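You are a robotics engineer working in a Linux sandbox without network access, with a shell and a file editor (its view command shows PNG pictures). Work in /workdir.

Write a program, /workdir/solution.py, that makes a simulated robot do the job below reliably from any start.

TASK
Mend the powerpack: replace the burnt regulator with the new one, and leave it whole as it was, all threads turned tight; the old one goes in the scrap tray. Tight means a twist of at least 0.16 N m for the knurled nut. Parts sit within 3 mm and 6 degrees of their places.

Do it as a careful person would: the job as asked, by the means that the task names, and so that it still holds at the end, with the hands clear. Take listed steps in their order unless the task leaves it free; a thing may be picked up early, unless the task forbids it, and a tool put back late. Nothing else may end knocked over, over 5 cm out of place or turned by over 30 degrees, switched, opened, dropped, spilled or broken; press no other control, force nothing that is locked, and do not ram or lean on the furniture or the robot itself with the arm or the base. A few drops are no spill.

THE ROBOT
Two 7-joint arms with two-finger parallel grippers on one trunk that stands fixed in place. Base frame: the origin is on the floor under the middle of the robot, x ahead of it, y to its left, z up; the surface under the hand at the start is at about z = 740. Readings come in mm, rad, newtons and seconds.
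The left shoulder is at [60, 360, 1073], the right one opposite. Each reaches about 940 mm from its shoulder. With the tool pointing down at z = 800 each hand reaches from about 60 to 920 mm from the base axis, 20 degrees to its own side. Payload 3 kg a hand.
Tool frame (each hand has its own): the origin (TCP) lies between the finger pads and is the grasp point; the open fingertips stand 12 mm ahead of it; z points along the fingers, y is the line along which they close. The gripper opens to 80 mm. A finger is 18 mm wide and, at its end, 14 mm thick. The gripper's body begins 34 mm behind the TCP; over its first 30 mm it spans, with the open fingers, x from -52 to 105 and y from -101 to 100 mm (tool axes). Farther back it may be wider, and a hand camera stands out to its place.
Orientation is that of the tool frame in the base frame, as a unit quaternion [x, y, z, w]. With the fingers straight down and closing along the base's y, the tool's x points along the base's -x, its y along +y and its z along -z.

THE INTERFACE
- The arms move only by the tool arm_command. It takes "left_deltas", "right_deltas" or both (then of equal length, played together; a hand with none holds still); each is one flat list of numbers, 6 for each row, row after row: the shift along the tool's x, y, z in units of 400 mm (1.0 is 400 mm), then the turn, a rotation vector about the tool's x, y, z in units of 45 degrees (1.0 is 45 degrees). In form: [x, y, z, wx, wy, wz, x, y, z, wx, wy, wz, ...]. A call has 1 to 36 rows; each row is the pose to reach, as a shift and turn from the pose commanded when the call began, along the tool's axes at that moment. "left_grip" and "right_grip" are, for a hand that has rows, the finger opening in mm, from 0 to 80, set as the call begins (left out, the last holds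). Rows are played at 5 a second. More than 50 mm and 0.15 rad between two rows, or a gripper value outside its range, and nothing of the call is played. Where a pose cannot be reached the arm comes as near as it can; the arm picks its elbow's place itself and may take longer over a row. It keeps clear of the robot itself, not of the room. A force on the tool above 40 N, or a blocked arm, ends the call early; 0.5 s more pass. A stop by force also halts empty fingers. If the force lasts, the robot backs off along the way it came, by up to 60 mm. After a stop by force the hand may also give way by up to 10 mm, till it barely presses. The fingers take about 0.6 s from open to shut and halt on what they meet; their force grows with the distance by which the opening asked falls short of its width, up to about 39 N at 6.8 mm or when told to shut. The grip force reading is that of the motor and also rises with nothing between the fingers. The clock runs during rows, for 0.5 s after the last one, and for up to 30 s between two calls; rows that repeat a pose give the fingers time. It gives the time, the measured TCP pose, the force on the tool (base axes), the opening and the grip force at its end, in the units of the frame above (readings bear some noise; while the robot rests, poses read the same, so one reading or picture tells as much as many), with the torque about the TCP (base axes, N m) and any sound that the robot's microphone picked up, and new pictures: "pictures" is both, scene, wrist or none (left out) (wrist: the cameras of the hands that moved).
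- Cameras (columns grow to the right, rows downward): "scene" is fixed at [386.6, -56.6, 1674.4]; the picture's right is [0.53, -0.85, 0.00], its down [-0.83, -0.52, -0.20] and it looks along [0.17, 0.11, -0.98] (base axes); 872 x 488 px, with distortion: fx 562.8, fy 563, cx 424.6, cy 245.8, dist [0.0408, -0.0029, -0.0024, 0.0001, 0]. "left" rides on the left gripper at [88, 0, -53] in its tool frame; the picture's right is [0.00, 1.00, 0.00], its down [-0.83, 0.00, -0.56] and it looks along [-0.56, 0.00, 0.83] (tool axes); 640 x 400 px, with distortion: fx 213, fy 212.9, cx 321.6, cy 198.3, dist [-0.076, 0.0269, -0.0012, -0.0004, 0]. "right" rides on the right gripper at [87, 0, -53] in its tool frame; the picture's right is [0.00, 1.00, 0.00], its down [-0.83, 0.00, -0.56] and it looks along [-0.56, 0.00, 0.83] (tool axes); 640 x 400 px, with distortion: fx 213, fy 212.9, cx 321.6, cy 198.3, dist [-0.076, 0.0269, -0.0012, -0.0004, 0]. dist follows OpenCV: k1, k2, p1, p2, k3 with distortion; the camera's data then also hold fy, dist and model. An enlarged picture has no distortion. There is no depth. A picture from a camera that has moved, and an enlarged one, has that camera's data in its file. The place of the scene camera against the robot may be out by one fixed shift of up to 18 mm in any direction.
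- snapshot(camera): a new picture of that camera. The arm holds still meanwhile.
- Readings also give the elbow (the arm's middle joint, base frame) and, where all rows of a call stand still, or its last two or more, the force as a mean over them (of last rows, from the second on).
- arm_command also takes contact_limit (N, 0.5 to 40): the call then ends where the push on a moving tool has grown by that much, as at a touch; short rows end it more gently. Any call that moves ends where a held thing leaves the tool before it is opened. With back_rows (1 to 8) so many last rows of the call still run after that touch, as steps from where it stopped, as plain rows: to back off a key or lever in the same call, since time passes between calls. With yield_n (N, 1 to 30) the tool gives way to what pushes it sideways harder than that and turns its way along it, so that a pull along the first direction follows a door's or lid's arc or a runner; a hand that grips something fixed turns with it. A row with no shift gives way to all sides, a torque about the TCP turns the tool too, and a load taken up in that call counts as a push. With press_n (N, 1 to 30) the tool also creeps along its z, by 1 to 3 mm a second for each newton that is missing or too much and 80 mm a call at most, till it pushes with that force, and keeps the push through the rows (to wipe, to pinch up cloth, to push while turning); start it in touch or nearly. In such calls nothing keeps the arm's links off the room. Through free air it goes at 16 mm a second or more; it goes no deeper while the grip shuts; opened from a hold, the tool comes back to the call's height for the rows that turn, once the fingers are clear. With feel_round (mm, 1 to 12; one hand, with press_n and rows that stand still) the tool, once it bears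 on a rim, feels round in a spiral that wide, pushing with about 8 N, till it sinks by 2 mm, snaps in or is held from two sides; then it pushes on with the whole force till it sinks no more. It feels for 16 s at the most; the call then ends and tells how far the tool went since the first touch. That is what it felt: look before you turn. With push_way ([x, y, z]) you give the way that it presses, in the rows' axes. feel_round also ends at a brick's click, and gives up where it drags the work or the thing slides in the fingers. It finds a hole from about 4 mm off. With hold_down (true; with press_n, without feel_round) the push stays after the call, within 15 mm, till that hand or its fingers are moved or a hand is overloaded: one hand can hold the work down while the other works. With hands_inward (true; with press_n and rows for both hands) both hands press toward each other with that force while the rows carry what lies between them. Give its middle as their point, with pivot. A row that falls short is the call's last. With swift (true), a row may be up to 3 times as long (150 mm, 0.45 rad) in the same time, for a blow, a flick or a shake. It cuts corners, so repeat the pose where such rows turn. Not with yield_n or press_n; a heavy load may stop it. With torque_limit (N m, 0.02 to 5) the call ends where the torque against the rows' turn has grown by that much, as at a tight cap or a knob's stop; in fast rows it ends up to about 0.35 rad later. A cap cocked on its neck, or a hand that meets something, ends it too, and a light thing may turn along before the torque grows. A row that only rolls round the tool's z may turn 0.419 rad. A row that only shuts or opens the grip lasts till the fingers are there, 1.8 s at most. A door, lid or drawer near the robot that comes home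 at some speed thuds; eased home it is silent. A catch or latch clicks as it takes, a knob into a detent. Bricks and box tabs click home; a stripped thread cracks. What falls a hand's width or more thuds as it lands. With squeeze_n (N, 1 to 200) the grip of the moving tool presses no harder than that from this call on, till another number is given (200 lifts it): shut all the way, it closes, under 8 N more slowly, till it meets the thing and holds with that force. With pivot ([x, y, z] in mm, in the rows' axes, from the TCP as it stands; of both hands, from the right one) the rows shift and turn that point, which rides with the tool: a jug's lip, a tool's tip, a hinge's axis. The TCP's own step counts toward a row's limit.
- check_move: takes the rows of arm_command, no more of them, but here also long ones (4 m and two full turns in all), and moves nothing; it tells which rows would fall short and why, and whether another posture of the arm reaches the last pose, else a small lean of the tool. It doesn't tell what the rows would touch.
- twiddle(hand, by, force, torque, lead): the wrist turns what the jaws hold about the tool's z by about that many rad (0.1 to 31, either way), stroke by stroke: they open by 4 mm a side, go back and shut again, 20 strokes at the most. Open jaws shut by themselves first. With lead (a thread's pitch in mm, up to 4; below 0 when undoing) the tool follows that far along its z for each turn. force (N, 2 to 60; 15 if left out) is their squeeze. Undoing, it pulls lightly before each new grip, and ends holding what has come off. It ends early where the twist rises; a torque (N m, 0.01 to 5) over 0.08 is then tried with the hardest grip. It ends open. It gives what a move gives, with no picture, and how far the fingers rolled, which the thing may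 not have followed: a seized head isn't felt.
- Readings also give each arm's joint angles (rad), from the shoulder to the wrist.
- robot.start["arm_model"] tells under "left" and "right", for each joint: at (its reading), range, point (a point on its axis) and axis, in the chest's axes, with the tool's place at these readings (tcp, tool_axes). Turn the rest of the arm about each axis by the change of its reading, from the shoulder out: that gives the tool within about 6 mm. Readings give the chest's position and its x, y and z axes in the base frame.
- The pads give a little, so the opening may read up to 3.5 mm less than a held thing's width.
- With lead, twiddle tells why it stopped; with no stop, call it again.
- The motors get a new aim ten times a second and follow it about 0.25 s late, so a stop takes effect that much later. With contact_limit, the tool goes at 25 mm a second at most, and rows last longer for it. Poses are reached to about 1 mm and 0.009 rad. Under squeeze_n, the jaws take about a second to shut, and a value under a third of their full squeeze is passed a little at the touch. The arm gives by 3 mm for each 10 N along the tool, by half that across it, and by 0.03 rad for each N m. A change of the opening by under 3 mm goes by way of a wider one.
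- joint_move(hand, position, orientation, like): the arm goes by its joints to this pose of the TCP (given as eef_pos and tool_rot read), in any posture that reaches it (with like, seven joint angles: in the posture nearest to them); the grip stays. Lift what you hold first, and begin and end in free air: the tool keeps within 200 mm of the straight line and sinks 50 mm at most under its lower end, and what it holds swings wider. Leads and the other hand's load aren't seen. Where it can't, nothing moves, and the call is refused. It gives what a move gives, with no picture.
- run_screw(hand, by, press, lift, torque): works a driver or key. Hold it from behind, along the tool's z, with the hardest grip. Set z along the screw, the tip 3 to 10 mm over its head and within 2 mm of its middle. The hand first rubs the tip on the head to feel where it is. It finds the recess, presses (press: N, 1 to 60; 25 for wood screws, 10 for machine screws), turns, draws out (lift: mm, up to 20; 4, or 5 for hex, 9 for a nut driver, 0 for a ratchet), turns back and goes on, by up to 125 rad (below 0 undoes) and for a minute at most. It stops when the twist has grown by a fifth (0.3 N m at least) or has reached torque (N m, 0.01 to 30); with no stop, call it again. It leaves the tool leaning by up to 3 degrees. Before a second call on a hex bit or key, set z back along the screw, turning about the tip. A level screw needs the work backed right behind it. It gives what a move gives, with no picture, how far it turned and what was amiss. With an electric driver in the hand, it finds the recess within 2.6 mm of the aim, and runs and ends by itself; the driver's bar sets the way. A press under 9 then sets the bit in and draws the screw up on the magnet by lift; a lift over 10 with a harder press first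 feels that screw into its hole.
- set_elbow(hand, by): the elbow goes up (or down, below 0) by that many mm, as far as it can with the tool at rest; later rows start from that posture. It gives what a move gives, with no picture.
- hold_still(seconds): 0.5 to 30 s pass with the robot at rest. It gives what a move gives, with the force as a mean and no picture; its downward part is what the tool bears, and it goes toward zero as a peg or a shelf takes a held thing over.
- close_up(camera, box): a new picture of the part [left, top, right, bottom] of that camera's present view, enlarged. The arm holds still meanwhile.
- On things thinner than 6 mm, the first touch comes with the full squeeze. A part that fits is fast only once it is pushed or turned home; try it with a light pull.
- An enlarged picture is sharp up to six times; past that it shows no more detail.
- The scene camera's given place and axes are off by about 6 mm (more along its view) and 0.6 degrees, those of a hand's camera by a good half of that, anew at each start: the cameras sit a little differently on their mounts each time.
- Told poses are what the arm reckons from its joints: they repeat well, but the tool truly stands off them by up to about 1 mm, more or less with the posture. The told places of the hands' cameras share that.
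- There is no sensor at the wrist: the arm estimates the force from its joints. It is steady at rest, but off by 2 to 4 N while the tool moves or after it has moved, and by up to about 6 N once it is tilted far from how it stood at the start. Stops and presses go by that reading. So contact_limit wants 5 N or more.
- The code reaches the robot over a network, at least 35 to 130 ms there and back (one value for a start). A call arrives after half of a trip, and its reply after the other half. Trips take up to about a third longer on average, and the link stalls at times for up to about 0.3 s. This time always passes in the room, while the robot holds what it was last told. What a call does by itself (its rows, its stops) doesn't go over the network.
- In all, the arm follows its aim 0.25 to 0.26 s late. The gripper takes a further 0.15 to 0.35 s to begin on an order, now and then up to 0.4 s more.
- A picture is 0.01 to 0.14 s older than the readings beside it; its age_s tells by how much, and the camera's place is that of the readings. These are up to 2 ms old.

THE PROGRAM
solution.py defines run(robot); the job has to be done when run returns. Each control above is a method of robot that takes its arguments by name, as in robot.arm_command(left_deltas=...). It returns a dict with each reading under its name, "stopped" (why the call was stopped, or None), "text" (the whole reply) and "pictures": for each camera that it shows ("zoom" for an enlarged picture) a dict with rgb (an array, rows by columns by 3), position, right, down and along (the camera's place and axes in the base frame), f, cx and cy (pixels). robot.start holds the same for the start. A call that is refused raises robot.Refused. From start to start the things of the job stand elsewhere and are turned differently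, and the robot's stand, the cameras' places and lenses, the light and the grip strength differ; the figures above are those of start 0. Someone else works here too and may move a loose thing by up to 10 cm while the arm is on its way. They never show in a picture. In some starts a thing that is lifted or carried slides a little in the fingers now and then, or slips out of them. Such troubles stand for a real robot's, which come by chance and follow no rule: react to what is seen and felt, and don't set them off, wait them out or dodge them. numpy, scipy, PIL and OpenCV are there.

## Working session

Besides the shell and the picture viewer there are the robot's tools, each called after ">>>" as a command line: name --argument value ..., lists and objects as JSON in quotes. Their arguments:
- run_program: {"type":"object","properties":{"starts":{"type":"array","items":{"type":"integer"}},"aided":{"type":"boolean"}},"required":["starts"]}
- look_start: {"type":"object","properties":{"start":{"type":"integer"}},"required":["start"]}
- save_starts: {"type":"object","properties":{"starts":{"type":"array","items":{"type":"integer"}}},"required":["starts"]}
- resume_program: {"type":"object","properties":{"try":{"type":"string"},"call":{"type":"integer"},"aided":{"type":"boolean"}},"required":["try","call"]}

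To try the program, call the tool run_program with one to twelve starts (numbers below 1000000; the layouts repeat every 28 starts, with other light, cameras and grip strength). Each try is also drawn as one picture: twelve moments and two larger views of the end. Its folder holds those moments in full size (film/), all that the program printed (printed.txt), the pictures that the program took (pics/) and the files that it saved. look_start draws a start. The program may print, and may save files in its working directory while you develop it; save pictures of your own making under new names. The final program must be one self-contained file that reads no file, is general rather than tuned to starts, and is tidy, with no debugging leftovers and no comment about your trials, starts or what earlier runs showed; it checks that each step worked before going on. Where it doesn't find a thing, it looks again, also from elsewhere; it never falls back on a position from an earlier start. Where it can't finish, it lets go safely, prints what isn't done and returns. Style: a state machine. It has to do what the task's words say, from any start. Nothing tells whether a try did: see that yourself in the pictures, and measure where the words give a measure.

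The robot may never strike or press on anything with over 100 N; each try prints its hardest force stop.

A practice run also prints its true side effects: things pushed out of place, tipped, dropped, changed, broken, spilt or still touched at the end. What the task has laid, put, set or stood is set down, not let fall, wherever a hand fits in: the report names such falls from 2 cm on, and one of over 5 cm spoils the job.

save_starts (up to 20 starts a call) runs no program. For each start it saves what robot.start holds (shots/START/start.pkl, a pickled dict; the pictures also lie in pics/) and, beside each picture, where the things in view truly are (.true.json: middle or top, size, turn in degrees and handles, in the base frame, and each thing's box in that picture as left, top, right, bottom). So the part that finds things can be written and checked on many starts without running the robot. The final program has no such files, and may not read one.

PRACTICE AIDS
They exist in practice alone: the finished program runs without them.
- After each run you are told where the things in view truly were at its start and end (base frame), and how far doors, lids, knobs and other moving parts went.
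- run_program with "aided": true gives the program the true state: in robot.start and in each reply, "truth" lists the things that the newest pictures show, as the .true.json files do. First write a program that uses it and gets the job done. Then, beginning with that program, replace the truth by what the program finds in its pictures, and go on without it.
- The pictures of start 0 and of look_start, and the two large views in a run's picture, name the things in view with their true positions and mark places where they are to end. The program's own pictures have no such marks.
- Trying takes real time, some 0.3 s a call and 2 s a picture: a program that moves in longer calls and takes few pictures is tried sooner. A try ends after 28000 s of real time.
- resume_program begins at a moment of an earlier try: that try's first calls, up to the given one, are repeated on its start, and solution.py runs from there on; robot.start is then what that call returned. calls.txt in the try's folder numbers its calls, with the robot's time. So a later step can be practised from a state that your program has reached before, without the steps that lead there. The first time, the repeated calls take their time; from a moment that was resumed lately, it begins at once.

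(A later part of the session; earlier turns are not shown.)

```bash
cd /workdir && ls && wc -l dev/src/* solution.py && cat dev/src/70_job*
```

```text
dev
pics
runs
shots
solution.py
start0
view
   123 dev/src/10_geometry.py
    67 dev/src/20_edges.py
   126 dev/src/25_things.py
   178 dev/src/30_view.py
    94 dev/src/35_find.py
   191 dev/src/40_arm.py
   324 dev/src/50_plan.py
   266 dev/src/60_crew.py
   258 dev/src/70_job.py
  1728 solution.py
  3355 total


# ---------------------------------------------------------------- the job

TIGHT = 0.3             # N m: the twist to which the nut is turned, well over what counts as tight
LEAST_TIGHT = 0.2       # and what will do where the fingers slip before that
MOST_SETBACKS = 7       # in any one state


class State(Enum):
    """The steps of the job, in their order."""
    SURVEY = "find the table and the things on it"
    MAKE_ROOM = "draw the pack off the wall if the hands need the room"
    UNDO_NUT = "undo the nut and lay it aside"
    LIFT_COVER = "lay the cover aside"
    LIFT_SINK = "lay the heat sink aside"
    SCRAP_OLD = "put the burnt regulator in the scrap tray"
    FIT_NEW = "seat the new regulator"
    FIT_SINK = "seat the heat sink"
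    FIT_COVER = "seat the cover"
    START_NUT = "start the nut on its thread"
    TIGHTEN_NUT = "turn the nut tight"
    PUT_BACK = "put the pack back where it stood"
    WITHDRAW = "take the hands clear"
    DONE = "nothing"

    def onward(self):
        """This state and those after it."""
        states = list(State)
        return states[states.index(self):]


class Job(Crew):
    """One method for each state; it ends well or raises a Setback."""

    def __init__(self, robot):
        super().__init__(robot)
        self.home = None        # the pose that the pack was drawn away from

    def survey(self):
        scene = self.scene
        for arm in self.arms:
            arm.calibrate()
        views = {arm: arm.snapshot() for arm in self.arms}
        scene.table = Table.find(views.values())
        if scene.table is None:
            raise Setback("the table is not in sight")
        for thing in (scene.cover, scene.new, scene.tray):
            self.find(thing, None if any(arm.parked for arm in self.arms) else views)

    def make_room(self):
        home = self.scene.base.pose if self.home is None else self.home
        goal = self.scene.roomier_place(home)
        if goal is not None:
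            self.home = home
            self.move_pack(goal, 6)

    def undo_nut(self):
        scene, nut = self.scene, self.scene.nut
        if not nut.seated:
            self.lay_aside(nut, scene.nut_spots)
            return
        arm, sweep = self.reach_for_nut(undoing=True)
        while True:
            self.stroke(arm, -sweep, HARDEST if scene.undone < 0.3 else FIRM, 0.4)
            if scene.undone > THREAD_TURNS - 1.5 and self.nut_is_free(arm):
                break
            if scene.undone > 3 * THREAD_TURNS:
                raise Setback("the nut does not come off")
            self.swing_back(arm, sweep)
        scene.undone = THREAD_TURNS
        hold = tool_down((0, 0, nut.handle[1]), 0)
        nut.pose = arm.aim @ inverse(hold)
        self.take(nut, Grasp(arm, hold, arm.gap))
        self.lay(arm, scene.resting_place(arm, scene.nut_spots(nut)))

    def lift_cover(self):
        self.lay_aside(self.scene.cover, self.scene.table_spots)

    def lift_sink(self):
        self.lay_aside(self.scene.sink, self.scene.table_spots)

    def scrap_old(self):
        scene, old, tray = self.scene, self.scene.old, self.scene.tray
        self.locate(old)
        self.locate(tray)
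        arm, goal = self.fetch(old, scene.tray_spots, lambda grasp: True)
        goal = inverse(tray.pose) @ goal
        self.travel(arm, self.above(arm, tray.pose @ goal @ inverse(arm.held)))
        self.watch(arm, tray, 12)
        self.lay(arm, tray.pose @ goal)
        self.watch(arm, tray, 4)
        if not scene.in_tray(old):
            raise Setback("the burnt regulator is not in the tray")

    def fit_new(self):
        self.fit(self.scene.new)

    def fit_sink(self):
        self.fit(self.scene.sink)

    def fit_cover(self):
        self.fit(self.scene.cover)

    def start_nut(self):
        scene, nut = self.scene, self.scene.nut
        if nut.seated:
            return
        self.locate(nut)
        scene.undone = THREAD_TURNS
        strokes = self.strokes()
        arm, goal = self.fetch(nut, scene.seat_spots, lambda grasp: grasp.arm is strokes.arm and not grasp.lean)
        self.insert(arm, spun(goal, strokes.last - yaw_of(goal @ inverse(arm.held))))
        sweep = strokes.last - strokes.first
        for _ in range(4):
            arm.roll(sweep, 0.14, press_n=4, free=False)
            if not arm.holds():
                break
            if not self.nut_is_free(arm):
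                nut.seated, scene.undone = True, THREAD_TURNS - sweep / math.tau
                self.release(arm)
                return
            arm.roll(-sweep, free=False)
        raise Setback("the nut does not take the thread")

    def tighten_nut(self):
        scene = self.scene
        arm, sweep = self.reach_for_nut(undoing=False)
        while scene.undone > 0:
            self.swing_back(arm, -self.stroke(arm, min(sweep, math.tau * scene.undone + 0.1), FIRM, 0.3, 0.25))
        self.twist_home(arm, sweep)

    def put_back(self):
        if self.home is not None:
            self.move_pack(self.home, 1.5)
            if self.scene.strokes().arm:
                self.twist_home(*self.reach_for_nut(undoing=False))

    def withdraw(self):
        for arm in self.arms:
            if not arm.parked:
                self.park(arm)

    # ------------------------------------------------------------ what the states share

    def lay_aside(self, part, spots):
        self.locate(part)
        if not self.scene.on_table(part):
            self.lay(*self.fetch(part, spots, is_upright))

    def fit(self, part):
        scene = self.scene
        self.locate(part)
        if part.seated:
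            return
        arm, goal = self.fetch(part, scene.seat_spots, is_upright)
        self.insert(arm, goal)
        part.pose, part.fallen = goal, True
        self.release(arm)
        self.watch(arm, part, 3)
        scene.settle(part)
        if not part.seated:
            raise Setback(f"the {part.name} is not on its seat")

    def move_pack(self, goal, within):
        """Carry the closed pack by its nut, just off the table, till it stands that near the goal."""
        scene, nut = self.scene, self.scene.nut
        while np.linalg.norm(offset(scene.base.pose, goal) * (1, 1, 0, 0, 0, 40)) > within:
            grasp = scene.pack_grasp(goal)
            arm = grasp.arm
            self.reach_for(nut, grasp)
            self.grip(arm, nut, grasp.width, HARDEST)
            start, end = arm.aim, goal @ inverse(scene.base.pose) @ arm.aim
            self.must(arm, arm.rise(12, 2, free=False), "lifting the pack")
            arm.play(path(arm.aim, shifted(end, UP * 12), 4, 0.03), free=False)
            arm.rise(start[2, 3] - arm.aim[2, 3], 1.5, free=False)
            scene.note(scene.cover, arm.pose @ inverse(start) @ scene.cover.pose)
            self.release(arm)
            self.watch(arm, scene.cover, 8)
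            within += 1.5

    # ------------------------------------------------------------ the nut on its stud

    def strokes(self):
        strokes = self.scene.strokes()
        if strokes.arm is None:
            raise Setback("no hand can turn the nut where the pack stands")
        return strokes

    def reach_for_nut(self, undoing):
        """Bring the open fingers round the nut, ready for a stroke; gives the arm and its sweep."""
        nut, strokes = self.scene.nut, self.strokes()
        nut.pose = self.scene.seat_of(nut)
        hold = tool_down((0, 0, nut.handle[1]), (strokes.first if undoing else strokes.last) - yaw_of(nut.pose))
        self.reach_for(nut, Grasp(strokes.arm, hold, nut.handle[3]))
        return strokes.arm, strokes.last - strokes.first

    def stroke(self, arm, angle, squeeze, turn, torque=None):
        """Grip the nut and turn it in rows of that turn, up to the torque; gives how far it went."""
        self.grip(arm, self.scene.nut, self.scene.nut.handle[3], squeeze)
        before = arm.aim
        arm.roll(angle, turn, free=False, **({"torque_limit": torque} if torque else {}))
        turned = offset(before, arm.aim)[5]
        self.scene.undone -= turned / math.tau
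        return turned

    def swing_back(self, arm, angle):
        """Open the fingers, turn them back round the nut and follow it along its thread."""
        scene, nut = self.scene, self.scene.nut
        arm.set_fingers(NUT_OPENING)
        self.must(arm, arm.roll(angle), "turning back")
        place = (*nut.pose[:2, 3], scene.seat_of(nut)[2, 3] + nut.handle[1])
        self.must(arm, arm.move(tool_down(place, yaw_of(arm.aim))), "at the nut")

    @staticmethod
    def nut_is_free(arm):
        """Pull lightly at the gripped nut; a free one stays raised."""
        before = arm.pose[2, 3]
        arm.rise(2.2, free=False)
        if arm.pose[2, 3] - before > 1.3:
            return True
        arm.rise(-2.2, free=False)
        return False

    def twist_home(self, arm, sweep):
        """Turn the nut slowly with the hardest grip, till twice running the twist has risen to tight."""
        sweep, twist, stops = min(sweep, 60 * DEG), TIGHT, 0
        for _ in range(20):
            turned = self.stroke(arm, sweep, HARDEST, 0.04, twist)
            stops = stops + 1 if "torque" in (arm.reading["stopped"] or "") else 0
            self.swing_back(arm, -turned)
            if stops == 2:
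                self.scene.undone = 0
                self.release(arm)
                return
            if not stops and self.scene.undone < -0.25:
                twist = max(twist - 0.04, LEAST_TIGHT)
        raise Setback("the nut does not get tight")


def run(robot):
    job, state, setbacks = Job(robot), State.SURVEY, 0
    while state is not State.DONE and setbacks <= MOST_SETBACKS + 2:
        try:
            if setbacks:
                job.let_go()
            if setbacks >= MOST_SETBACKS:
                job.withdraw()
                break
            getattr(job, state.name.lower())()
            state, setbacks = state.onward()[1], 0
        except (Setback, robot.Refused) as setback:
            print(f"Setback while trying to {state.value}: {setback}.")
            setbacks += 1
    if state is State.DONE:
        print("The powerpack is mended.")
    else:
        print("Not done:", "; ".join(step.value for step in state.onward()[:-1]) + ".")
```

```bash
cd /workdir && cat dev/src/60_crew* dev/src/40_arm*
```

```text
# ---------------------------------------------------------------- handling things

TRAVEL_Z = TABLE_Z + 95     # clear of all that stands on the table
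HOVER = 70.0                # over a grasp, the height from which the camera has a good view
NEAR = 22.0                 # and the height at which the fingertips just clear the thing
SURE = 0.5                  # the share of a thing's edges that has to match
FIRM, HARDEST = 25, 200     # squeezes

# How a held thing may stray in the tool's axes; a round one lies in the grooves of the pads.
IN_HAND = (6, 0.3, 6, 0.01, 0.15, 0.01)
IN_GROOVES = (0.15, 0.15, 6, 0.005, 0.02, 0.005)

# Where else a part is tried that does not go on its seat, in the base's axes.
FEELERS = ((0, 0), (-0.9, 0), (0.9, 0), (0, -0.9), (0, 0.9), (0, 0))


class Crew:
    """Both arms at the table: they look, pick up, lay down and seat."""

    def __init__(self, robot):
        self.robot = robot
        self.arms = [Arm(robot, hand) for hand in ("left", "right")]
        self.scene = Scene(self.arms)

    # ------------------------------------------------------------ getting about

    @staticmethod
    def must(arm, arrived, doing):
        if not arrived:
            raise Setback(f"the {arm.hand} arm stopped {doing}: {arm.reading['stopped'] or 'out of reach'}")

    @staticmethod
    def above(arm, tool):
        """The tool pose raised till hand and load clear all that is on the table."""
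        return shifted(tool, UP * max(TRAVEL_Z - carry(tool, arm.points())[:, 2].min(), 0))

    def hover(self, arm, tool):
        return self.above(arm, shifted(tool, UP * HOVER))

    def fly(self, arm, goal, grip=None):
        """Go up, then across and clear of the wall, to a goal in free air."""
        table, start = self.scene.table, self.above(arm, arm.aim)
        if start[2, 3] > arm.aim[2, 3] + 4:
            self.must(arm, arm.move(start, 20), "rising")

        def wall(tool):
            return table.to_wall(carry(tool, arm.points())).min()

        keep, poses = min(wall(start), wall(goal), 25), [arm.aim]
        for pose in path(start, goal, 30, spin=arm.spin_between(start, goal)):
            pose = shifted(self.above(arm, pose), table.pose[:3, 1] * min(wall(pose) - keep, 0))
            poses += path(poses[-1], pose, 45, 0.145)
        self.must(arm, arm.play(poses[1:], grip), "on its way")

    def park(self, arm):
        side = np.sign(arm.shoulder[1])
        self.fly(arm, tool_down((305, 271 * side, 1150), -side * 150 * DEG))
        arm.parked = True

    def travel(self, arm, goal, grip=None):
        for other in self.arms:
            if other is not arm and not other.parked:
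                self.park(other)
        arm.parked = False
        self.fly(arm, goal, grip)

    # ------------------------------------------------------------ looking

    def glance(self, arm, thing, pose, doubt, slack=STANDING):
        """The pose of a thing within doubt (mm) of this one, from an enlarged picture, or None."""
        picture = arm.zoom(carry(pose, thing.corners(doubt + 3)))
        if picture is None:
            return None
        fit = match(arm.view(picture), thing, pose, doubt, ASKEW if thing.fallen else slack)
        return fit.pose if fit.share >= SURE and fit.matched >= 16 else None

    def spot(self, views, thing):
        """The pose of a thing that shows in the arms' present views, or None."""
        scene = self.scene
        found = [(score, guess, arm) for arm, view in views.items() for foot in scene.heights(thing)
                 for score, guess in sightings(view, thing, scene.table, foot)]
        for _, guess, arm in sorted(found, key=lambda sighting: -sighting[0])[:5]:
            if thing.twofold and thing.pose is not None and guess[:3, 0] @ thing.pose[:3, 0] < 0:
                guess = spun(guess, math.pi)
            pose = self.glance(arm, thing, guess, 8)
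            if pose is not None:
                return pose
        return None

    def find(self, thing, views=None):
        """Seek a thing from where the hands are, and then from one lookout after another."""
        thing.lost, lookouts = True, self.scene.lookouts()
        pose = self.spot(views or {arm: arm.snapshot() for arm in self.arms if not arm.parked}, thing)
        while pose is None:
            if not lookouts:
                raise Setback(f"the {thing.name} is nowhere to be seen")
            arm, tool = lookouts.pop(0)
            self.travel(arm, tool)
            pose = self.spot({arm: arm.snapshot()}, thing)
        self.scene.note(thing, pose)

    def locate(self, thing):
        """Find a thing that was lost, and see from close by how a fallen one lies."""
        if thing.lost:
            self.find(thing)
        if thing.fallen:
            grasp = min(self.scene.takes(thing), key=lambda grasp: grasp.cost, default=None)
            if grasp:
                self.travel(grasp.arm, self.hover(grasp.arm, grasp.tool(thing.pose)), grasp.opening)
                self.watch(grasp.arm, thing, 8)
            self.scene.settle(thing)

    def watch(self, arm, thing, doubt):
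        """Bring a thing's pose up to date; where it is gone, find it and begin the step anew."""
        pose = self.glance(arm, thing, thing.pose, doubt)
        if pose is None:
            self.find(self.scene.anchor() if thing.seated else thing)
            raise Setback(f"the {thing.name} was not where it had been seen")
        self.scene.note(thing, pose)

    def check_load(self, arm):
        """Measure how the held thing sits in the fingers; False if the picture leaves that open."""
        thing = arm.load
        if not arm.holds():
            raise Setback(f"the {thing.name} has slipped from the fingers")
        view = arm.view(arm.zoom(carry(arm.pose @ arm.held, thing.corners(9))), load_hidden=False)
        aside, leans = ([0], [0]) if thing.round else (spaced(9, 1.5), range(-18, 19, 3))
        starts = [view.tool @ make_pose(shift, (0, lean * DEG, 0))
                  for shift in box_points(aside, [0], np.arange(-6, 15, 1.5)) for lean in leans]
        slack = IN_GROOVES if thing.round else IN_HAND
        fit = view.best_fit(thing.edges.moved(arm.held), view.tool, starts, slack)
        if fit.share >= SURE:
            arm.held = inverse(view.tool) @ fit.pose @ arm.held
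        return fit.share >= SURE

    # ------------------------------------------------------------ picking up and letting go

    def reach_for(self, thing, grasp):
        """Bring the open fingers round a thing."""
        arm, scene, planned = grasp.arm, self.scene, thing.pose
        self.travel(arm, self.hover(arm, grasp.tool(planned)), grasp.opening)
        if thing.seated and thing is not scene.anchor():
            self.watch(arm, scene.anchor(), 8)
        self.watch(arm, thing, 8)
        tool = grasp.tool(thing.pose)
        if planned[:3, 0] @ thing.pose[:3, 0] < 0.8 or scene.effort(arm, tool, grasp.opening, thing) == math.inf:
            raise Setback(f"the {thing.name} lies otherwise than was planned for")
        self.must(arm, arm.move(shifted(tool, UP * NEAR), 15), "coming down")
        self.watch(arm, thing, 2)
        tool = grasp.tool(thing.pose)
        over = shifted(tool, UP * NEAR)
        self.must(arm, arm.play([over] + path(over, tool, 5), contact_limit=8), f"at the {thing.name}")

    @staticmethod
    def grip(arm, thing, width, squeeze):
        arm.set_fingers(0, squeeze_n=squeeze)
        if abs(arm.gap - width) > 3:
            raise Setback(f"the fingers did not close on the {thing.name}")

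    def take(self, thing, grasp):
        """Lift the thing that is between the fingers, and see that it came along."""
        arm = grasp.arm
        self.grip(arm, thing, grasp.width, HARDEST if thing is self.scene.cover else FIRM)
        arm.load, arm.held, arm.width = thing, inverse(grasp.hold), arm.gap
        guided = 6 if self.scene.on_table(thing) else thing.entry + 4
        thing.seated = thing.fallen = False
        self.must(arm, arm.rise(guided, 5, contact_limit=12, free=False), f"lifting the {thing.name}")
        self.must(arm, arm.move(self.above(arm, arm.aim), 20), f"lifting the {thing.name}")
        self.check_load(arm)

    def fetch(self, thing, spots, suits):
        """Take up a thing by a grasp that suits one of its spots; gives the arm and that spot."""
        scene = self.scene
        for _ in range(3):
            plan = scene.plan(thing, spots(thing), suits)
            arm, goal = plan.grasp.arm, plan.goal
            if spots == scene.seat_spots and not plan.relay and not thing.fallen:
                # The pack is measured now, by the same hand, while that is still empty.
                stood = scene.base.pose
                self.travel(arm, self.hover(arm, goal @ plan.grasp.hold), plan.grasp.opening)
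                self.watch(arm, scene.anchor(), 8)
                goal = scene.base.pose @ inverse(stood) @ goal
            self.reach_for(thing, plan.grasp)
            self.take(thing, plan.grasp)
            if not plan.relay:
                return arm, goal
            self.lay(arm, goal)
        raise Setback(f"no grasp suits the {thing.name}")

    def release(self, arm):
        """Open the fingers and draw the hand up and off."""
        if arm.shut:
            arm.set_fingers(round(arm.gap + 9))
        arm.load = None
        self.must(arm, arm.rise(NEAR, 8, contact_limit=10), "leaving")
        self.must(arm, arm.move(self.above(arm, shifted(arm.aim, UP * (HOVER - NEAR))), 25), "leaving")

    def let_go(self):
        """Leave both hands empty and clear of the table; what they hold is set down."""
        for arm in self.arms:
            thing = arm.load
            if thing:
                thing.pose = arm.pose @ arm.held
                if arm.holds():
                    self.lay(arm, self.scene.resting_place(arm, self.scene.table_spots(thing)))
                else:
                    arm.load, thing.lost, thing.fallen = None, True, True
            if self.above(arm, arm.aim)[2, 3] > arm.aim[2, 3] + 4:
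                self.release(arm)

    # ------------------------------------------------------------ putting down

    def descend(self, arm, goal, height):
        """Bring the held thing down to that height over its goal, and measure it again."""
        tool = goal @ inverse(arm.held)
        over = at_height(tool, arm.aim[2, 3])
        poses = path(arm.aim, over, 10) + path(over, shifted(tool, UP * height), 5)
        self.must(arm, arm.play(poses, contact_limit=8), f"lowering the {arm.load.name}")
        self.check_load(arm)

    @staticmethod
    def touch_down(arm, goal, height, push):
        """From that height, let the held thing down till it bears; gives how far over its goal it is."""
        tool = goal @ inverse(arm.held)
        over = shifted(tool, UP * height)
        arm.play(path(arm.aim, over, 5) + path(over, shifted(tool, UP * -3.5), 1.5), contact_limit=push, free=False)
        if not arm.holds():
            raise Setback(f"the {arm.load.name} has slipped from the fingers")
        arm.aim = arm.pose
        return arm.pose[2, 3] - tool[2, 3]

    def lay(self, arm, goal):
        """Set the held thing down at a goal on the table or in the tray."""
        thing = arm.load
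        self.travel(arm, self.above(arm, goal @ inverse(arm.held)))
        self.check_load(arm)
        self.descend(arm, goal, 6)
        if self.touch_down(arm, goal, 6, 6) > 4:
            raise Setback(f"something is in the way of the {thing.name}")
        thing.pose = levelled(goal, carry(goal, thing.underside())[:, 2].min())
        self.release(arm)
        self.watch(arm, thing, 8)

    def insert(self, arm, goal):
        """Bring the held part down on its seat."""
        thing, anchor = arm.load, self.scene.anchor()
        self.travel(arm, self.hover(arm, goal @ inverse(arm.held)))
        if not self.check_load(arm) or carry(arm.held, (thing.handle[0], 0, thing.size[2]))[2] > 7:
            raise Setback(f"the {thing.name} does not sit well enough in the fingers")
        if thing is not self.scene.cover:
            seen = self.glance(arm, anchor, anchor.pose, 3)
            if seen is None or apart(seen, anchor.pose) > 4:
                raise Setback("the pack has been moved")
        clear = thing.entry + 4
        self.descend(arm, goal, clear)
        for feeler in FEELERS:
            aside = self.scene.base.pose[:3, :2] @ feeler
            height = self.touch_down(arm, shifted(goal, aside), clear, 9)
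            self.check_load(arm)
            if height < (0.9 if thing.round else 2) and tilt_of(arm.pose @ arm.held) < 3 * DEG:
                return
            self.must(arm, arm.rise(clear - height, 5, free=False), f"lifting the {thing.name}")
            self.check_load(arm)
        raise Setback(f"the {thing.name} does not go on its seat")


# ---------------------------------------------------------------- the arms

ROW_UNITS = np.array([400.0] * 3 + [math.pi / 4] * 3)
MOUNT = make_pose((86.65, 0, -52.8), Rotation.from_matrix(
    [[0, -0.8269, -0.5624], [1, 0, 0], [0, -0.5624, 0.8269]]).as_rotvec())
WRIST_BACK, WRIST_ASIDE = 207.0, 88.0
WRIST_EASY, WRIST_LIMIT = 670.0, 706.0


def finger_edges(gap):
    """The edges of the dark finger pads, in the tool's frame."""
    edges = []
    for side in (-1, 1):
        def at(x, y, z):
            return x, side * (gap / 2 + y), z
        edges += [line(at(8.75, 2, 9.68), at(8.75, 7.5, 9.83), (0, 0, 1), DARKER, 5),
                  line(at(8.75, 9.46, 7), at(8.75, 9.46, -4), (0, side, 0), DARKER, 8),
                  line(at(6, 8.05, -5.78), at(-7, 8.05, -5.78), (0, side, 0), DARKER, 7),
                  line(at(-8.75, 1.5, -5.32), at(-8.75, 6.2, -5.44), (-1, 0, 0), DARKER, 5)]
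    return joined(edges)


def hand_bodies(gap):
    """The convex parts of the hand that its own camera sees."""
    bodies = [box_points((-35, 35), (-101, 101), (-34, -45))]
    for side in (-1, 1):
        pad = box_points((-10, 10), side * (gap / 2 + np.array([-0.5, 15.5])), (-7, 11.5))
        root = box_points((-13, 13), side * (gap / 2 + np.array([8, 32])), [-36])
        bodies += [pad, np.vstack([pad[np.abs(pad[:, 1]) > gap / 2 + 5], root])]
    return bodies


@lru_cache
def hand_points(gap):
    """Points all over the hand's outside, in the tool's frame."""
    points = [box_points((-30, -15, 0, 15, 30), spaced(84, 12), [-34]),
              box_points((-15, 0, 15), (-101, -92, 92, 101), (-34, -75)),
              box_points(np.linspace(45, 105, 6), spaced(21, 12), [-41]),
              box_points((-52, -41), (-20, 0, 20), [-45]), box_points([105], (-21, 21), [-75])]
    points += [[55 * heading(k * 30 * DEG) + UP * z for k in range(12)] for z in (-120, -260)]
    for outward, z in ((0, 12), (5, 12), (10, 12), (14.5, 12), (16.5, -6), (22, -20), (27, -34)):
        points.append(box_points(spaced(9, 6), (-gap / 2 - outward, gap / 2 + outward), [z]))
    return np.vstack(points)


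def path(start, end, step, turn=0.14, spin=None):
    """Even poses from start (left out) to end; spin is the turn about the vertical on the way."""
    spin = wrap(yaw_of(end) - yaw_of(start)) if spin is None else spin
    shift, lean = end[:3, 3] - start[:3, 3], offset(start, spun(end, -spin))[3:]
    count = max(1, math.ceil(np.linalg.norm(shift) / step),
                math.ceil((abs(spin) + np.linalg.norm(lean)) / turn))
    return [shifted(spun(start @ make_pose(turn=lean * part), spin * part), shift * part)
            for part in np.arange(1, count + 1) / count]


class Arm:
    """One arm with its gripper and camera."""

    def __init__(self, robot, hand):
        self.robot, self.hand, self.reading = robot, hand, robot.start
        model = robot.start["arm_model"][hand]
        self.shoulder = np.add(robot.start["chest position"], model["point"][0])
        self.rolls = np.sort(np.multiply(model["range"][6], np.sign(model["axis"][6][2])))
        self.aim = self.pose        # where the tool settles under the present command
        self.settled = 1            # free moves that this estimate rests on
        self.mount = MOUNT
        self.load = None            # the thing in the fingers
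        self.held = None            # its pose in the tool's frame
        self.width = None           # the opening that it gave
        self.shut = False
        self.parked = False

    @property
    def pose(self):
        turn = Rotation.from_quat(self.reading[self.hand + "_tool_rot"]).as_rotvec()
        return make_pose(self.reading[self.hand + "_eef_pos"], turn)

    @property
    def gap(self):
        return self.reading[self.hand + "_finger_gap"]

    def holds(self):
        """Whether the load is still between the fingers."""
        return abs(self.gap - self.width) < 3

    # ------------------------------------------------------------ reach

    def posture(self, tools):
        """For one tool pose or many: the wrist's distance from the shoulder, and its roll."""
        x, y, z = np.einsum("...ij,...i->j...", tools[..., :3, :3], self.shoulder - tools[..., :3, 3])
        middle = self.rolls.mean()
        return np.hypot(np.hypot(x, y) - WRIST_ASIDE, z + WRIST_BACK), middle + wrap(np.arctan2(y, x) - middle)

    def strain(self, tools):
        """A cost that grows towards the limits of the arm, and is infinite beyond them."""
        reach, roll = self.posture(tools)
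        spare = np.minimum(roll - self.rolls[0], self.rolls[1] - roll)
        cost = (np.maximum(reach - WRIST_EASY, 0) / 10) ** 2 + 0.4 * np.abs(roll) + 8 * np.maximum(0.7 - spare, 0)
        return np.where((reach < WRIST_LIMIT) & (spare > 0.25), cost, np.inf)

    def spin_between(self, start, end):
        """The turn about the vertical from one tool pose to another that the wrist can make."""
        roll = self.posture(end)[1] - self.posture(start)[1]
        return roll + wrap(yaw_of(end) - yaw_of(start) - roll)

    def points(self):
        """The hand and what it holds, in the tool's frame."""
        points = hand_points(round(self.gap))
        if self.load:
            points = np.vstack([points, carry(self.held, self.load.corners())])
        return points

    # ------------------------------------------------------------ moves

    def play(self, poses, grip=None, free=True, **options):
        """Pass through these poses; False if the arm stopped short. Free: nothing is touched."""
        if grip is not None:
            options[self.hand + "_grip"], self.shut = float(grip), grip == 0
        while poses:
            rows = np.array([offset(self.aim, pose) for pose in poses[:36]])
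            count = 1 + np.argmax(np.append(np.linalg.norm(rows[:-1, 3:], axis=1) > 2.7, True))
            options[self.hand + "_deltas"] = (rows[:count] / ROW_UNITS).ravel().tolist()
            self.reading = self.robot.arm_command(**options)
            options.pop(self.hand + "_grip", None)
            self.aim, poses = poses[count - 1], poses[count:]
            miss = offset(self.aim, self.pose)
            short = np.linalg.norm(miss[:3]) > 8 or np.linalg.norm(miss[3:]) > 0.1
            if self.reading["stopped"] or short or "press_n" in options:
                self.aim, self.settled = self.pose, 0
                return not self.reading["stopped"] and (not short or "press_n" in options)
            if free:
                self.settled = min(self.settled + 1, 4)
                self.aim = self.aim @ make_pose(miss[:3] / self.settled, miss[3:] / self.settled)
        return True

    def move(self, goal, step=40.0, **options):
        return self.play(path(self.aim, goal, step), **options)

    def rise(self, by, step=15.0, **options):
        return self.move(shifted(self.aim, UP * by), step, **options)

    def set_fingers(self, gap, **options):
        self.play([self.aim], grip=gap, free=False, **options)

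    def roll(self, angle, turn=0.4, **options):
        """Turn the tool about its own z; a positive angle tightens."""
        count = math.ceil(abs(angle) / turn)
        return self.play([self.aim @ flat_pose(0, 0, 0, angle * (k + 1) / count) for k in range(count)],
                         **options)

    # ------------------------------------------------------------ the camera

    def calibrate(self):
        """Learn from an enlarged picture of the fingers how the camera truly sits on the hand."""
        picture = self.robot.close_up(camera=self.hand, box=[150, 180, 490, 392])["pictures"]["zoom"]
        edges = finger_edges(self.gap).moved(inverse(MOUNT))
        starts = [make_pose(shift) for shift in box_points(spaced(8, 1.6), spaced(8, 1.6), spaced(16, 2))]
        slack = (2.5, 2.5, 4, 0.0035, 0.0035, 0.0035)
        fit = View(picture, np.eye(4)).best_fit(edges, np.eye(4), starts, slack, step=1.5)
        if fit.share > 0.6:
            self.mount = MOUNT @ inverse(fit.pose)
        return fit.share > 0.6

    def view(self, picture, load_hidden=True):
        tool = camera_pose(picture) @ inverse(MOUNT)
        view = View(picture, tool @ self.mount, tool)
        for body in hand_bodies(self.gap):
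            view.hide(carry(tool, body))
        if self.load and load_hidden:
            view.hide(carry(tool @ self.held, self.load.corners(1.5)))
        return view

    def snapshot(self):
        return self.view(self.robot.snapshot(camera=self.hand)["pictures"][self.hand])

    def zoom(self, points):
        """An enlarged picture of these points, or None where they lie outside the camera's field."""
        lens = Lens(self.robot.start["pictures"][self.hand])
        pixels = lens.pixels(carry(inverse(self.pose @ self.mount), points))
        pixels = pixels[pixels[:, 0] > -1e3]
        if not len(pixels):
            return None
        low, high = np.clip(pixels.min(0), 0, lens.size), np.clip(pixels.max(0), 0, lens.size)
        if np.min(high - low) < 8:
            return None
        half = np.max(np.append((high - low) / lens.size, 1 / 6)) * lens.size / 2
        middle = np.clip((low + high) / 2, half, lens.size - half)
        box = np.r_[middle - half, middle + half].round().astype(int).tolist()
        return self.robot.close_up(camera=self.hand, box=box)["pictures"]["zoom"]
```

>>> run_program --starts '[0,4,11,20,27,8,2,3,5,6,10,12]' --aided true

```text
start 0: the program ran to its end; ended at 626 s after 475 calls; force stops 0; side effects: none; picture: runs/020_start0/film.png
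truly, at the start (base frame, mm): powerpack base middle [741.0, -23.0, 776.0], turned -160.0 degrees; new regulator middle [471.0, 40.0, 748.0], turned -61.0 degrees; powerpack cover middle [741.0, -23.0, 785.0], turned -160.0 degrees; knurled nut middle [755.0, -18.0, 812.0], turned -160.0 degrees; scrap top [639.0, 126.0, 744.0], turned -7.0 degrees; scrap tray middle [639.0, 126.0, 752.0], turned -7.0 degrees
truly, at the end (base frame, mm): powerpack base middle [741.0, -23.0, 776.0], turned -160.0 degrees; new regulator middle [698.0, -39.0, 769.0], turned -160.0 degrees; powerpack cover middle [740.0, -23.0, 785.0], turned -160.0 degrees; knurled nut middle [754.0, -18.0, 812.0], turned -179.0 degrees; burnt regulator middle [637.0, 127.0, 752.0], turned 173.0 degrees; scrap top [639.0, 126.0, 744.0], turned -7.0 degrees
The powerpack is mended.

start 4: the program ran to its end; ended at 553 s after 404 calls; force stops 0; side effects: none; picture: runs/020_start4/film.png
truly, at the start (base frame, mm): powerpack base middle [697.0, -63.0, 776.0], turned -93.0 degrees; new regulator middle [538.0, -124.0, 748.0], turned 80.0 degrees; powerpack cover middle [697.0, -63.0, 785.0], turned -93.0 degrees; knurled nut middle [697.0, -49.0, 812.0], turned -93.0 degrees; scrap top [626.0, 108.0, 744.0], turned 30.0 degrees; scrap tray middle [626.0, 108.0, 752.0], turned 30.0 degrees
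truly, at the end (base frame, mm): powerpack base middle [696.0, -63.0, 776.0], turned -92.0 degrees; new regulator middle [694.0, -110.0, 769.0], turned -92.0 degrees; powerpack cover middle [696.0, -63.0, 785.0], turned -92.0 degrees; knurled nut middle [696.0, -49.0, 812.0], turned 18.0 degrees; burnt regulator middle [610.0, 101.0, 752.0], turned -60.0 degrees; scrap top [626.0, 108.0, 744.0], turned 30.0 degrees
The powerpack is mended.

start 11: the program ran to its end; ended at 522 s after 377 calls; force stops 0; side effects: none; picture: runs/020_start11/film.png
truly, at the start (base frame, mm): powerpack base middle [639.0, 8.0, 776.0], turned -127.0 degrees; new regulator middle [780.0, 55.0, 748.0], turned 125.0 degrees; powerpack cover middle [639.0, 8.0, 785.0], turned -127.0 degrees; knurled nut middle [647.0, 20.0, 812.0], turned -127.0 degrees; scrap top [859.0, 124.0, 744.0], turned -135.0 degrees
truly, at the end (base frame, mm): powerpack base middle [639.0, 8.0, 776.0], turned -127.0 degrees; new regulator middle [611.0, -28.0, 769.0], turned -128.0 degrees; heat sink middle [611.0, -28.0, 788.0], turned -128.0 degrees; powerpack cover middle [639.0, 8.0, 785.0], turned -127.0 degrees; knurled nut middle [647.0, 20.0, 812.0], turned 137.0 degrees; burnt regulator middle [852.0, 115.0, 752.0], turned 35.0 degrees; scrap top [859.0, 124.0, 744.0], turned -135.0 degrees
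Setback while trying to seat the new regulator: the left arm stopped on its way: out of reach.
Setback while trying to seat the new regulator: the left arm stopped on its way: out of reach.
Setback while trying to seat the new regulator: the left arm stopped on its way: out of reach.
Setback while trying to seat the new regulator: the left arm stopped on its way: out of reach.
Setback while trying to seat the new regulator: the left arm stopped on its way: out of reach.
Setback while trying to seat the new regulator: the left arm stopped lifting the new regulator: stopped in row 5 (left hand): the held thing left the tool; the commanded pose is now the measured one.
The powerpack is mended.

start 20: the program ran to its end; ended at 519 s after 379 calls; force stops 0; side effects: none; picture: runs/020_start20/film.png
truly, at the start (base frame, mm): powerpack base middle [667.0, -27.0, 776.0], turned -98.0 degrees; new regulator middle [539.0, -159.0, 748.0], turned -167.0 degrees; powerpack cover middle [667.0, -27.0, 785.0], turned -98.0 degrees; knurled nut middle [669.0, -13.0, 812.0], turned -98.0 degrees; scrap top [551.0, 80.0, 744.0], turned 44.0 degrees; scrap tray middle [551.0, 80.0, 752.0], turned 44.0 degrees
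truly, at the end (base frame, mm): powerpack base middle [666.0, -27.0, 776.0], turned -98.0 degrees; new regulator middle [659.0, -72.0, 769.0], turned -98.0 degrees; powerpack cover middle [666.0, -26.0, 785.0], turned -98.0 degrees; knurled nut middle [668.0, -13.0, 812.0], turned -93.0 degrees; burnt regulator middle [537.0, 69.0, 752.0], turned -46.0 degrees; scrap top [551.0, 80.0, 744.0], turned 44.0 degrees
The powerpack is mended.

start 27: the program ran to its end; ended at 508 s after 368 calls; force stops 0; side effects: none; picture: runs/020_start27/film.png
truly, at the start (base frame, mm): powerpack base middle [786.0, -70.0, 776.0], turned -151.0 degrees; new regulator middle [579.0, 35.0, 748.0], turned -163.0 degrees; powerpack cover middle [786.0, -70.0, 785.0], turned -151.0 degrees; knurled nut middle [798.0, -63.0, 812.0], turned -151.0 degrees; scrap top [824.0, 159.0, 744.0], turned -135.0 degrees; scrap tray middle [824.0, 159.0, 752.0], turned -135.0 degrees
truly, at the end (base frame, mm): powerpack base middle [785.0, -69.0, 776.0], turned -151.0 degrees; new regulator middle [745.0, -91.0, 769.0], turned -151.0 degrees; powerpack cover middle [785.0, -68.0, 785.0], turned -151.0 degrees; knurled nut middle [797.0, -62.0, 812.0], turned -163.0 degrees; burnt regulator middle [811.0, 146.0, 752.0], turned 135.0 degrees; scrap top [824.0, 159.0, 744.0], turned -135.0 degrees
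The powerpack is mended.

start 8: the program ran to its end; ended at 561 s after 417 calls; force stops 0; side effects: none; picture: runs/020_start8/film.png
truly, at the start (base frame, mm): powerpack base middle [624.0, -116.0, 776.0], turned -130.0 degrees; new regulator middle [440.0, -28.0, 748.0], turned 142.0 degrees; powerpack cover middle [624.0, -116.0, 785.0], turned -130.0 degrees; knurled nut middle [633.0, -105.0, 812.0], turned -130.0 degrees; scrap top [564.0, 56.0, 744.0], turned -44.0 degrees; scrap tray middle [564.0, 56.0, 752.0], turned -44.0 degrees
truly, at the end (base frame, mm): powerpack base middle [622.0, -114.0, 776.0], turned -131.0 degrees; powerpack cover middle [623.0, -114.0, 785.0], turned -131.0 degrees; knurled nut middle [631.0, -103.0, 812.0], turned -175.0 degrees; burnt regulator middle [562.0, 56.0, 752.0], turned 136.0 degrees; scrap top [564.0, 56.0, 744.0], turned -44.0 degrees
Setback while trying to start the nut on its thread: the knurled nut was not where it had been seen.
The powerpack is mended.

start 2: the program ran to its end; ended at 509 s after 380 calls; force stops 0; side effects: none; picture: runs/020_start2/film.png
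truly, at the start (base frame, mm): powerpack base middle [715.0, -18.0, 776.0], turned -141.0 degrees; new regulator middle [542.0, -29.0, 748.0], turned -128.0 degrees; powerpack cover middle [715.0, -18.0, 785.0], turned -141.0 degrees; knurled nut middle [726.0, -9.0, 812.0], turned -141.0 degrees; scrap top [859.0, 124.0, 744.0], turned -135.0 degrees; scrap tray middle [859.0, 124.0, 752.0], turned -135.0 degrees
truly, at the end (base frame, mm): powerpack base middle [715.0, -18.0, 776.0], turned -141.0 degrees; new regulator middle [679.0, -46.0, 769.0], turned -141.0 degrees; powerpack cover middle [715.0, -17.0, 785.0], turned -141.0 degrees; knurled nut middle [726.0, -9.0, 812.0], turned -124.0 degrees; burnt regulator middle [850.0, 120.0, 752.0], turned 134.0 degrees; scrap top [859.0, 124.0, 744.0], turned -135.0 degrees
Setback while trying to seat the heat sink: the heat sink lies otherwise than was planned for.
Setback while trying to start the nut on its thread: the right arm stopped on its way: stopped in row 10 (right hand): the held thing left the tool; the commanded pose is now the measured one.
The powerpack is mended.

start 3: the program ran to its end; ended at 501 s after 340 calls; force stops 0; side effects: none; picture: runs/020_start3/film.png
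truly, at the start (base frame, mm): powerpack base middle [521.0, -556.0, 776.0], turned -171.0 degrees; new regulator middle [329.0, -490.0, 748.0], turned 130.0 degrees; powerpack cover middle [521.0, -556.0, 785.0], turned -171.0 degrees; knurled nut middle [535.0, -554.0, 812.0], turned -171.0 degrees; scrap top [527.0, -393.0, 744.0], turned -33.0 degrees; scrap tray middle [527.0, -393.0, 752.0], turned -33.0 degrees
truly, at the end (base frame, mm): powerpack base middle [520.0, -558.0, 776.0], turned -171.0 degrees; new regulator middle [475.0, -565.0, 769.0], turned -171.0 degrees; powerpack cover middle [520.0, -558.0, 785.0], turned -171.0 degrees; knurled nut middle [534.0, -556.0, 812.0], turned -37.0 degrees; burnt regulator middle [525.0, -393.0, 752.0], turned 147.0 degrees; scrap top [527.0, -393.0, 744.0], turned -33.0 degrees
The powerpack is mended.

start 5: the program ran to its end; ended at 470 s after 342 calls; force stops 0; side effects: none; picture: runs/020_start5/film.png
truly, at the start (base frame, mm): powerpack base middle [729.0, -59.0, 776.0], turned -150.0 degrees; new regulator middle [596.0, -151.0, 748.0], turned -89.0 degrees; powerpack cover middle [729.0, -59.0, 785.0], turned -150.0 degrees; knurled nut middle [741.0, -52.0, 812.0], turned -150.0 degrees; scrap top [859.0, 124.0, 744.0], turned -135.0 degrees
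truly, at the end (base frame, mm): powerpack base middle [731.0, -59.0, 776.0], turned -150.0 degrees; new regulator middle [691.0, -82.0, 769.0], turned -149.0 degrees; powerpack cover middle [731.0, -59.0, 785.0], turned -149.0 degrees; knurled nut middle [743.0, -51.0, 812.0], turned -6.0 degrees; burnt regulator middle [845.0, 111.0, 752.0], turned 134.0 degrees; scrap top [859.0, 124.0, 744.0], turned -135.0 degrees
The powerpack is mended.

start 6: the program ran to its end; ended at 566 s after 361 calls; force stops 0; side effects: none; picture: runs/020_start6/film.png
truly, at the start (base frame, mm): powerpack base middle [650.0, 20.0, 776.0], turned -110.0 degrees; new regulator middle [676.0, -220.0, 748.0], turned -114.0 degrees; powerpack cover middle [650.0, 20.0, 785.0], turned -110.0 degrees; knurled nut middle [655.0, 33.0, 812.0], turned -110.0 degrees; scrap top [859.0, 124.0, 744.0], turned -135.0 degrees; scrap tray middle [859.0, 124.0, 752.0], turned -135.0 degrees
truly, at the end (base frame, mm): powerpack base middle [649.0, 20.0, 776.0], turned -111.0 degrees; new regulator middle [633.0, -22.0, 769.0], turned -111.0 degrees; powerpack cover middle [649.0, 20.0, 785.0], turned -111.0 degrees; knurled nut middle [654.0, 33.0, 812.0], turned -134.0 degrees; burnt regulator middle [845.0, 112.0, 752.0], turned -46.0 degrees; scrap top [859.0, 124.0, 744.0], turned -135.0 degrees
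The powerpack is mended.

start 10: the program ran to its end; ended at 544 s after 366 calls; force stops 0; side effects: none; picture: runs/020_start10/film.png
truly, at the start (base frame, mm): powerpack base middle [666.0, -50.0, 776.0], turned -78.0 degrees; new regulator middle [586.0, -196.0, 748.0], turned 132.0 degrees; powerpack cover middle [666.0, -49.0, 785.0], turned -78.0 degrees; knurled nut middle [663.0, -36.0, 812.0], turned -78.0 degrees; scrap top [824.0, 159.0, 744.0], turned -135.0 degrees; scrap tray middle [824.0, 159.0, 752.0], turned -135.0 degrees
truly, at the end (base frame, mm): powerpack base middle [665.0, -49.0, 776.0], turned -79.0 degrees; new regulator middle [674.0, -94.0, 769.0], turned -80.0 degrees; powerpack cover middle [665.0, -49.0, 785.0], turned -79.0 degrees; knurled nut middle [663.0, -36.0, 812.0], turned 87.0 degrees; burnt regulator middle [813.0, 144.0, 752.0], turned -45.0 degrees; scrap top [824.0, 159.0, 744.0], turned -135.0 degrees
Setback while trying to put the burnt regulator in the scrap tray: the left arm stopped lifting the burnt regulator: stopped in row 2 (left hand): the held thing left the tool; the commanded pose is now the measured one.
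The powerpack is mended.

start 12: the program ran to its end; ended at 534 s after 384 calls; force stops 0; side effects: none; picture: runs/020_start12/film.png
truly, at the start (base frame, mm): powerpack base middle [703.0, -6.0, 776.0], turned -140.0 degrees; new regulator middle [579.0, 14.0, 748.0], turned -2.0 degrees; powerpack cover middle [703.0, -6.0, 785.0], turned -140.0 degrees; knurled nut middle [714.0, 3.0, 812.0], turned -140.0 degrees; scrap top [824.0, 159.0, 744.0], turned -135.0 degrees; scrap tray middle [824.0, 159.0, 752.0], turned -135.0 degrees
truly, at the end (base frame, mm): powerpack base middle [702.0, -6.0, 776.0], turned -141.0 degrees; new regulator middle [667.0, -35.0, 769.0], turned -141.0 degrees; heat sink middle [667.0, -35.0, 788.0], turned -141.0 degrees; powerpack cover middle [702.0, -6.0, 785.0], turned -141.0 degrees; knurled nut middle [713.0, 3.0, 812.0], turned -180.0 degrees; burnt regulator middle [810.0, 147.0, 752.0], turned 135.0 degrees; scrap top [824.0, 159.0, 744.0], turned -135.0 degrees
Setback while trying to put the burnt regulator in the scrap tray: the left arm stopped lifting the burnt regulator: stopped in row 6 (left hand): the held thing left the tool; the commanded pose is now the measured one.
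Setback while trying to put the burnt regulator in the scrap tray: the left arm stopped lifting the burnt regulator: stopped in row 3 (left hand): the held thing left the tool; the commanded pose is now the measured one.
Setback while trying to put the burnt regulator in the scrap tray: the left arm stopped lifting the burnt regulator: stopped in row 3 (left hand): the held thing left the tool; the commanded pose is now the measured one.
The powerpack is mended.
```

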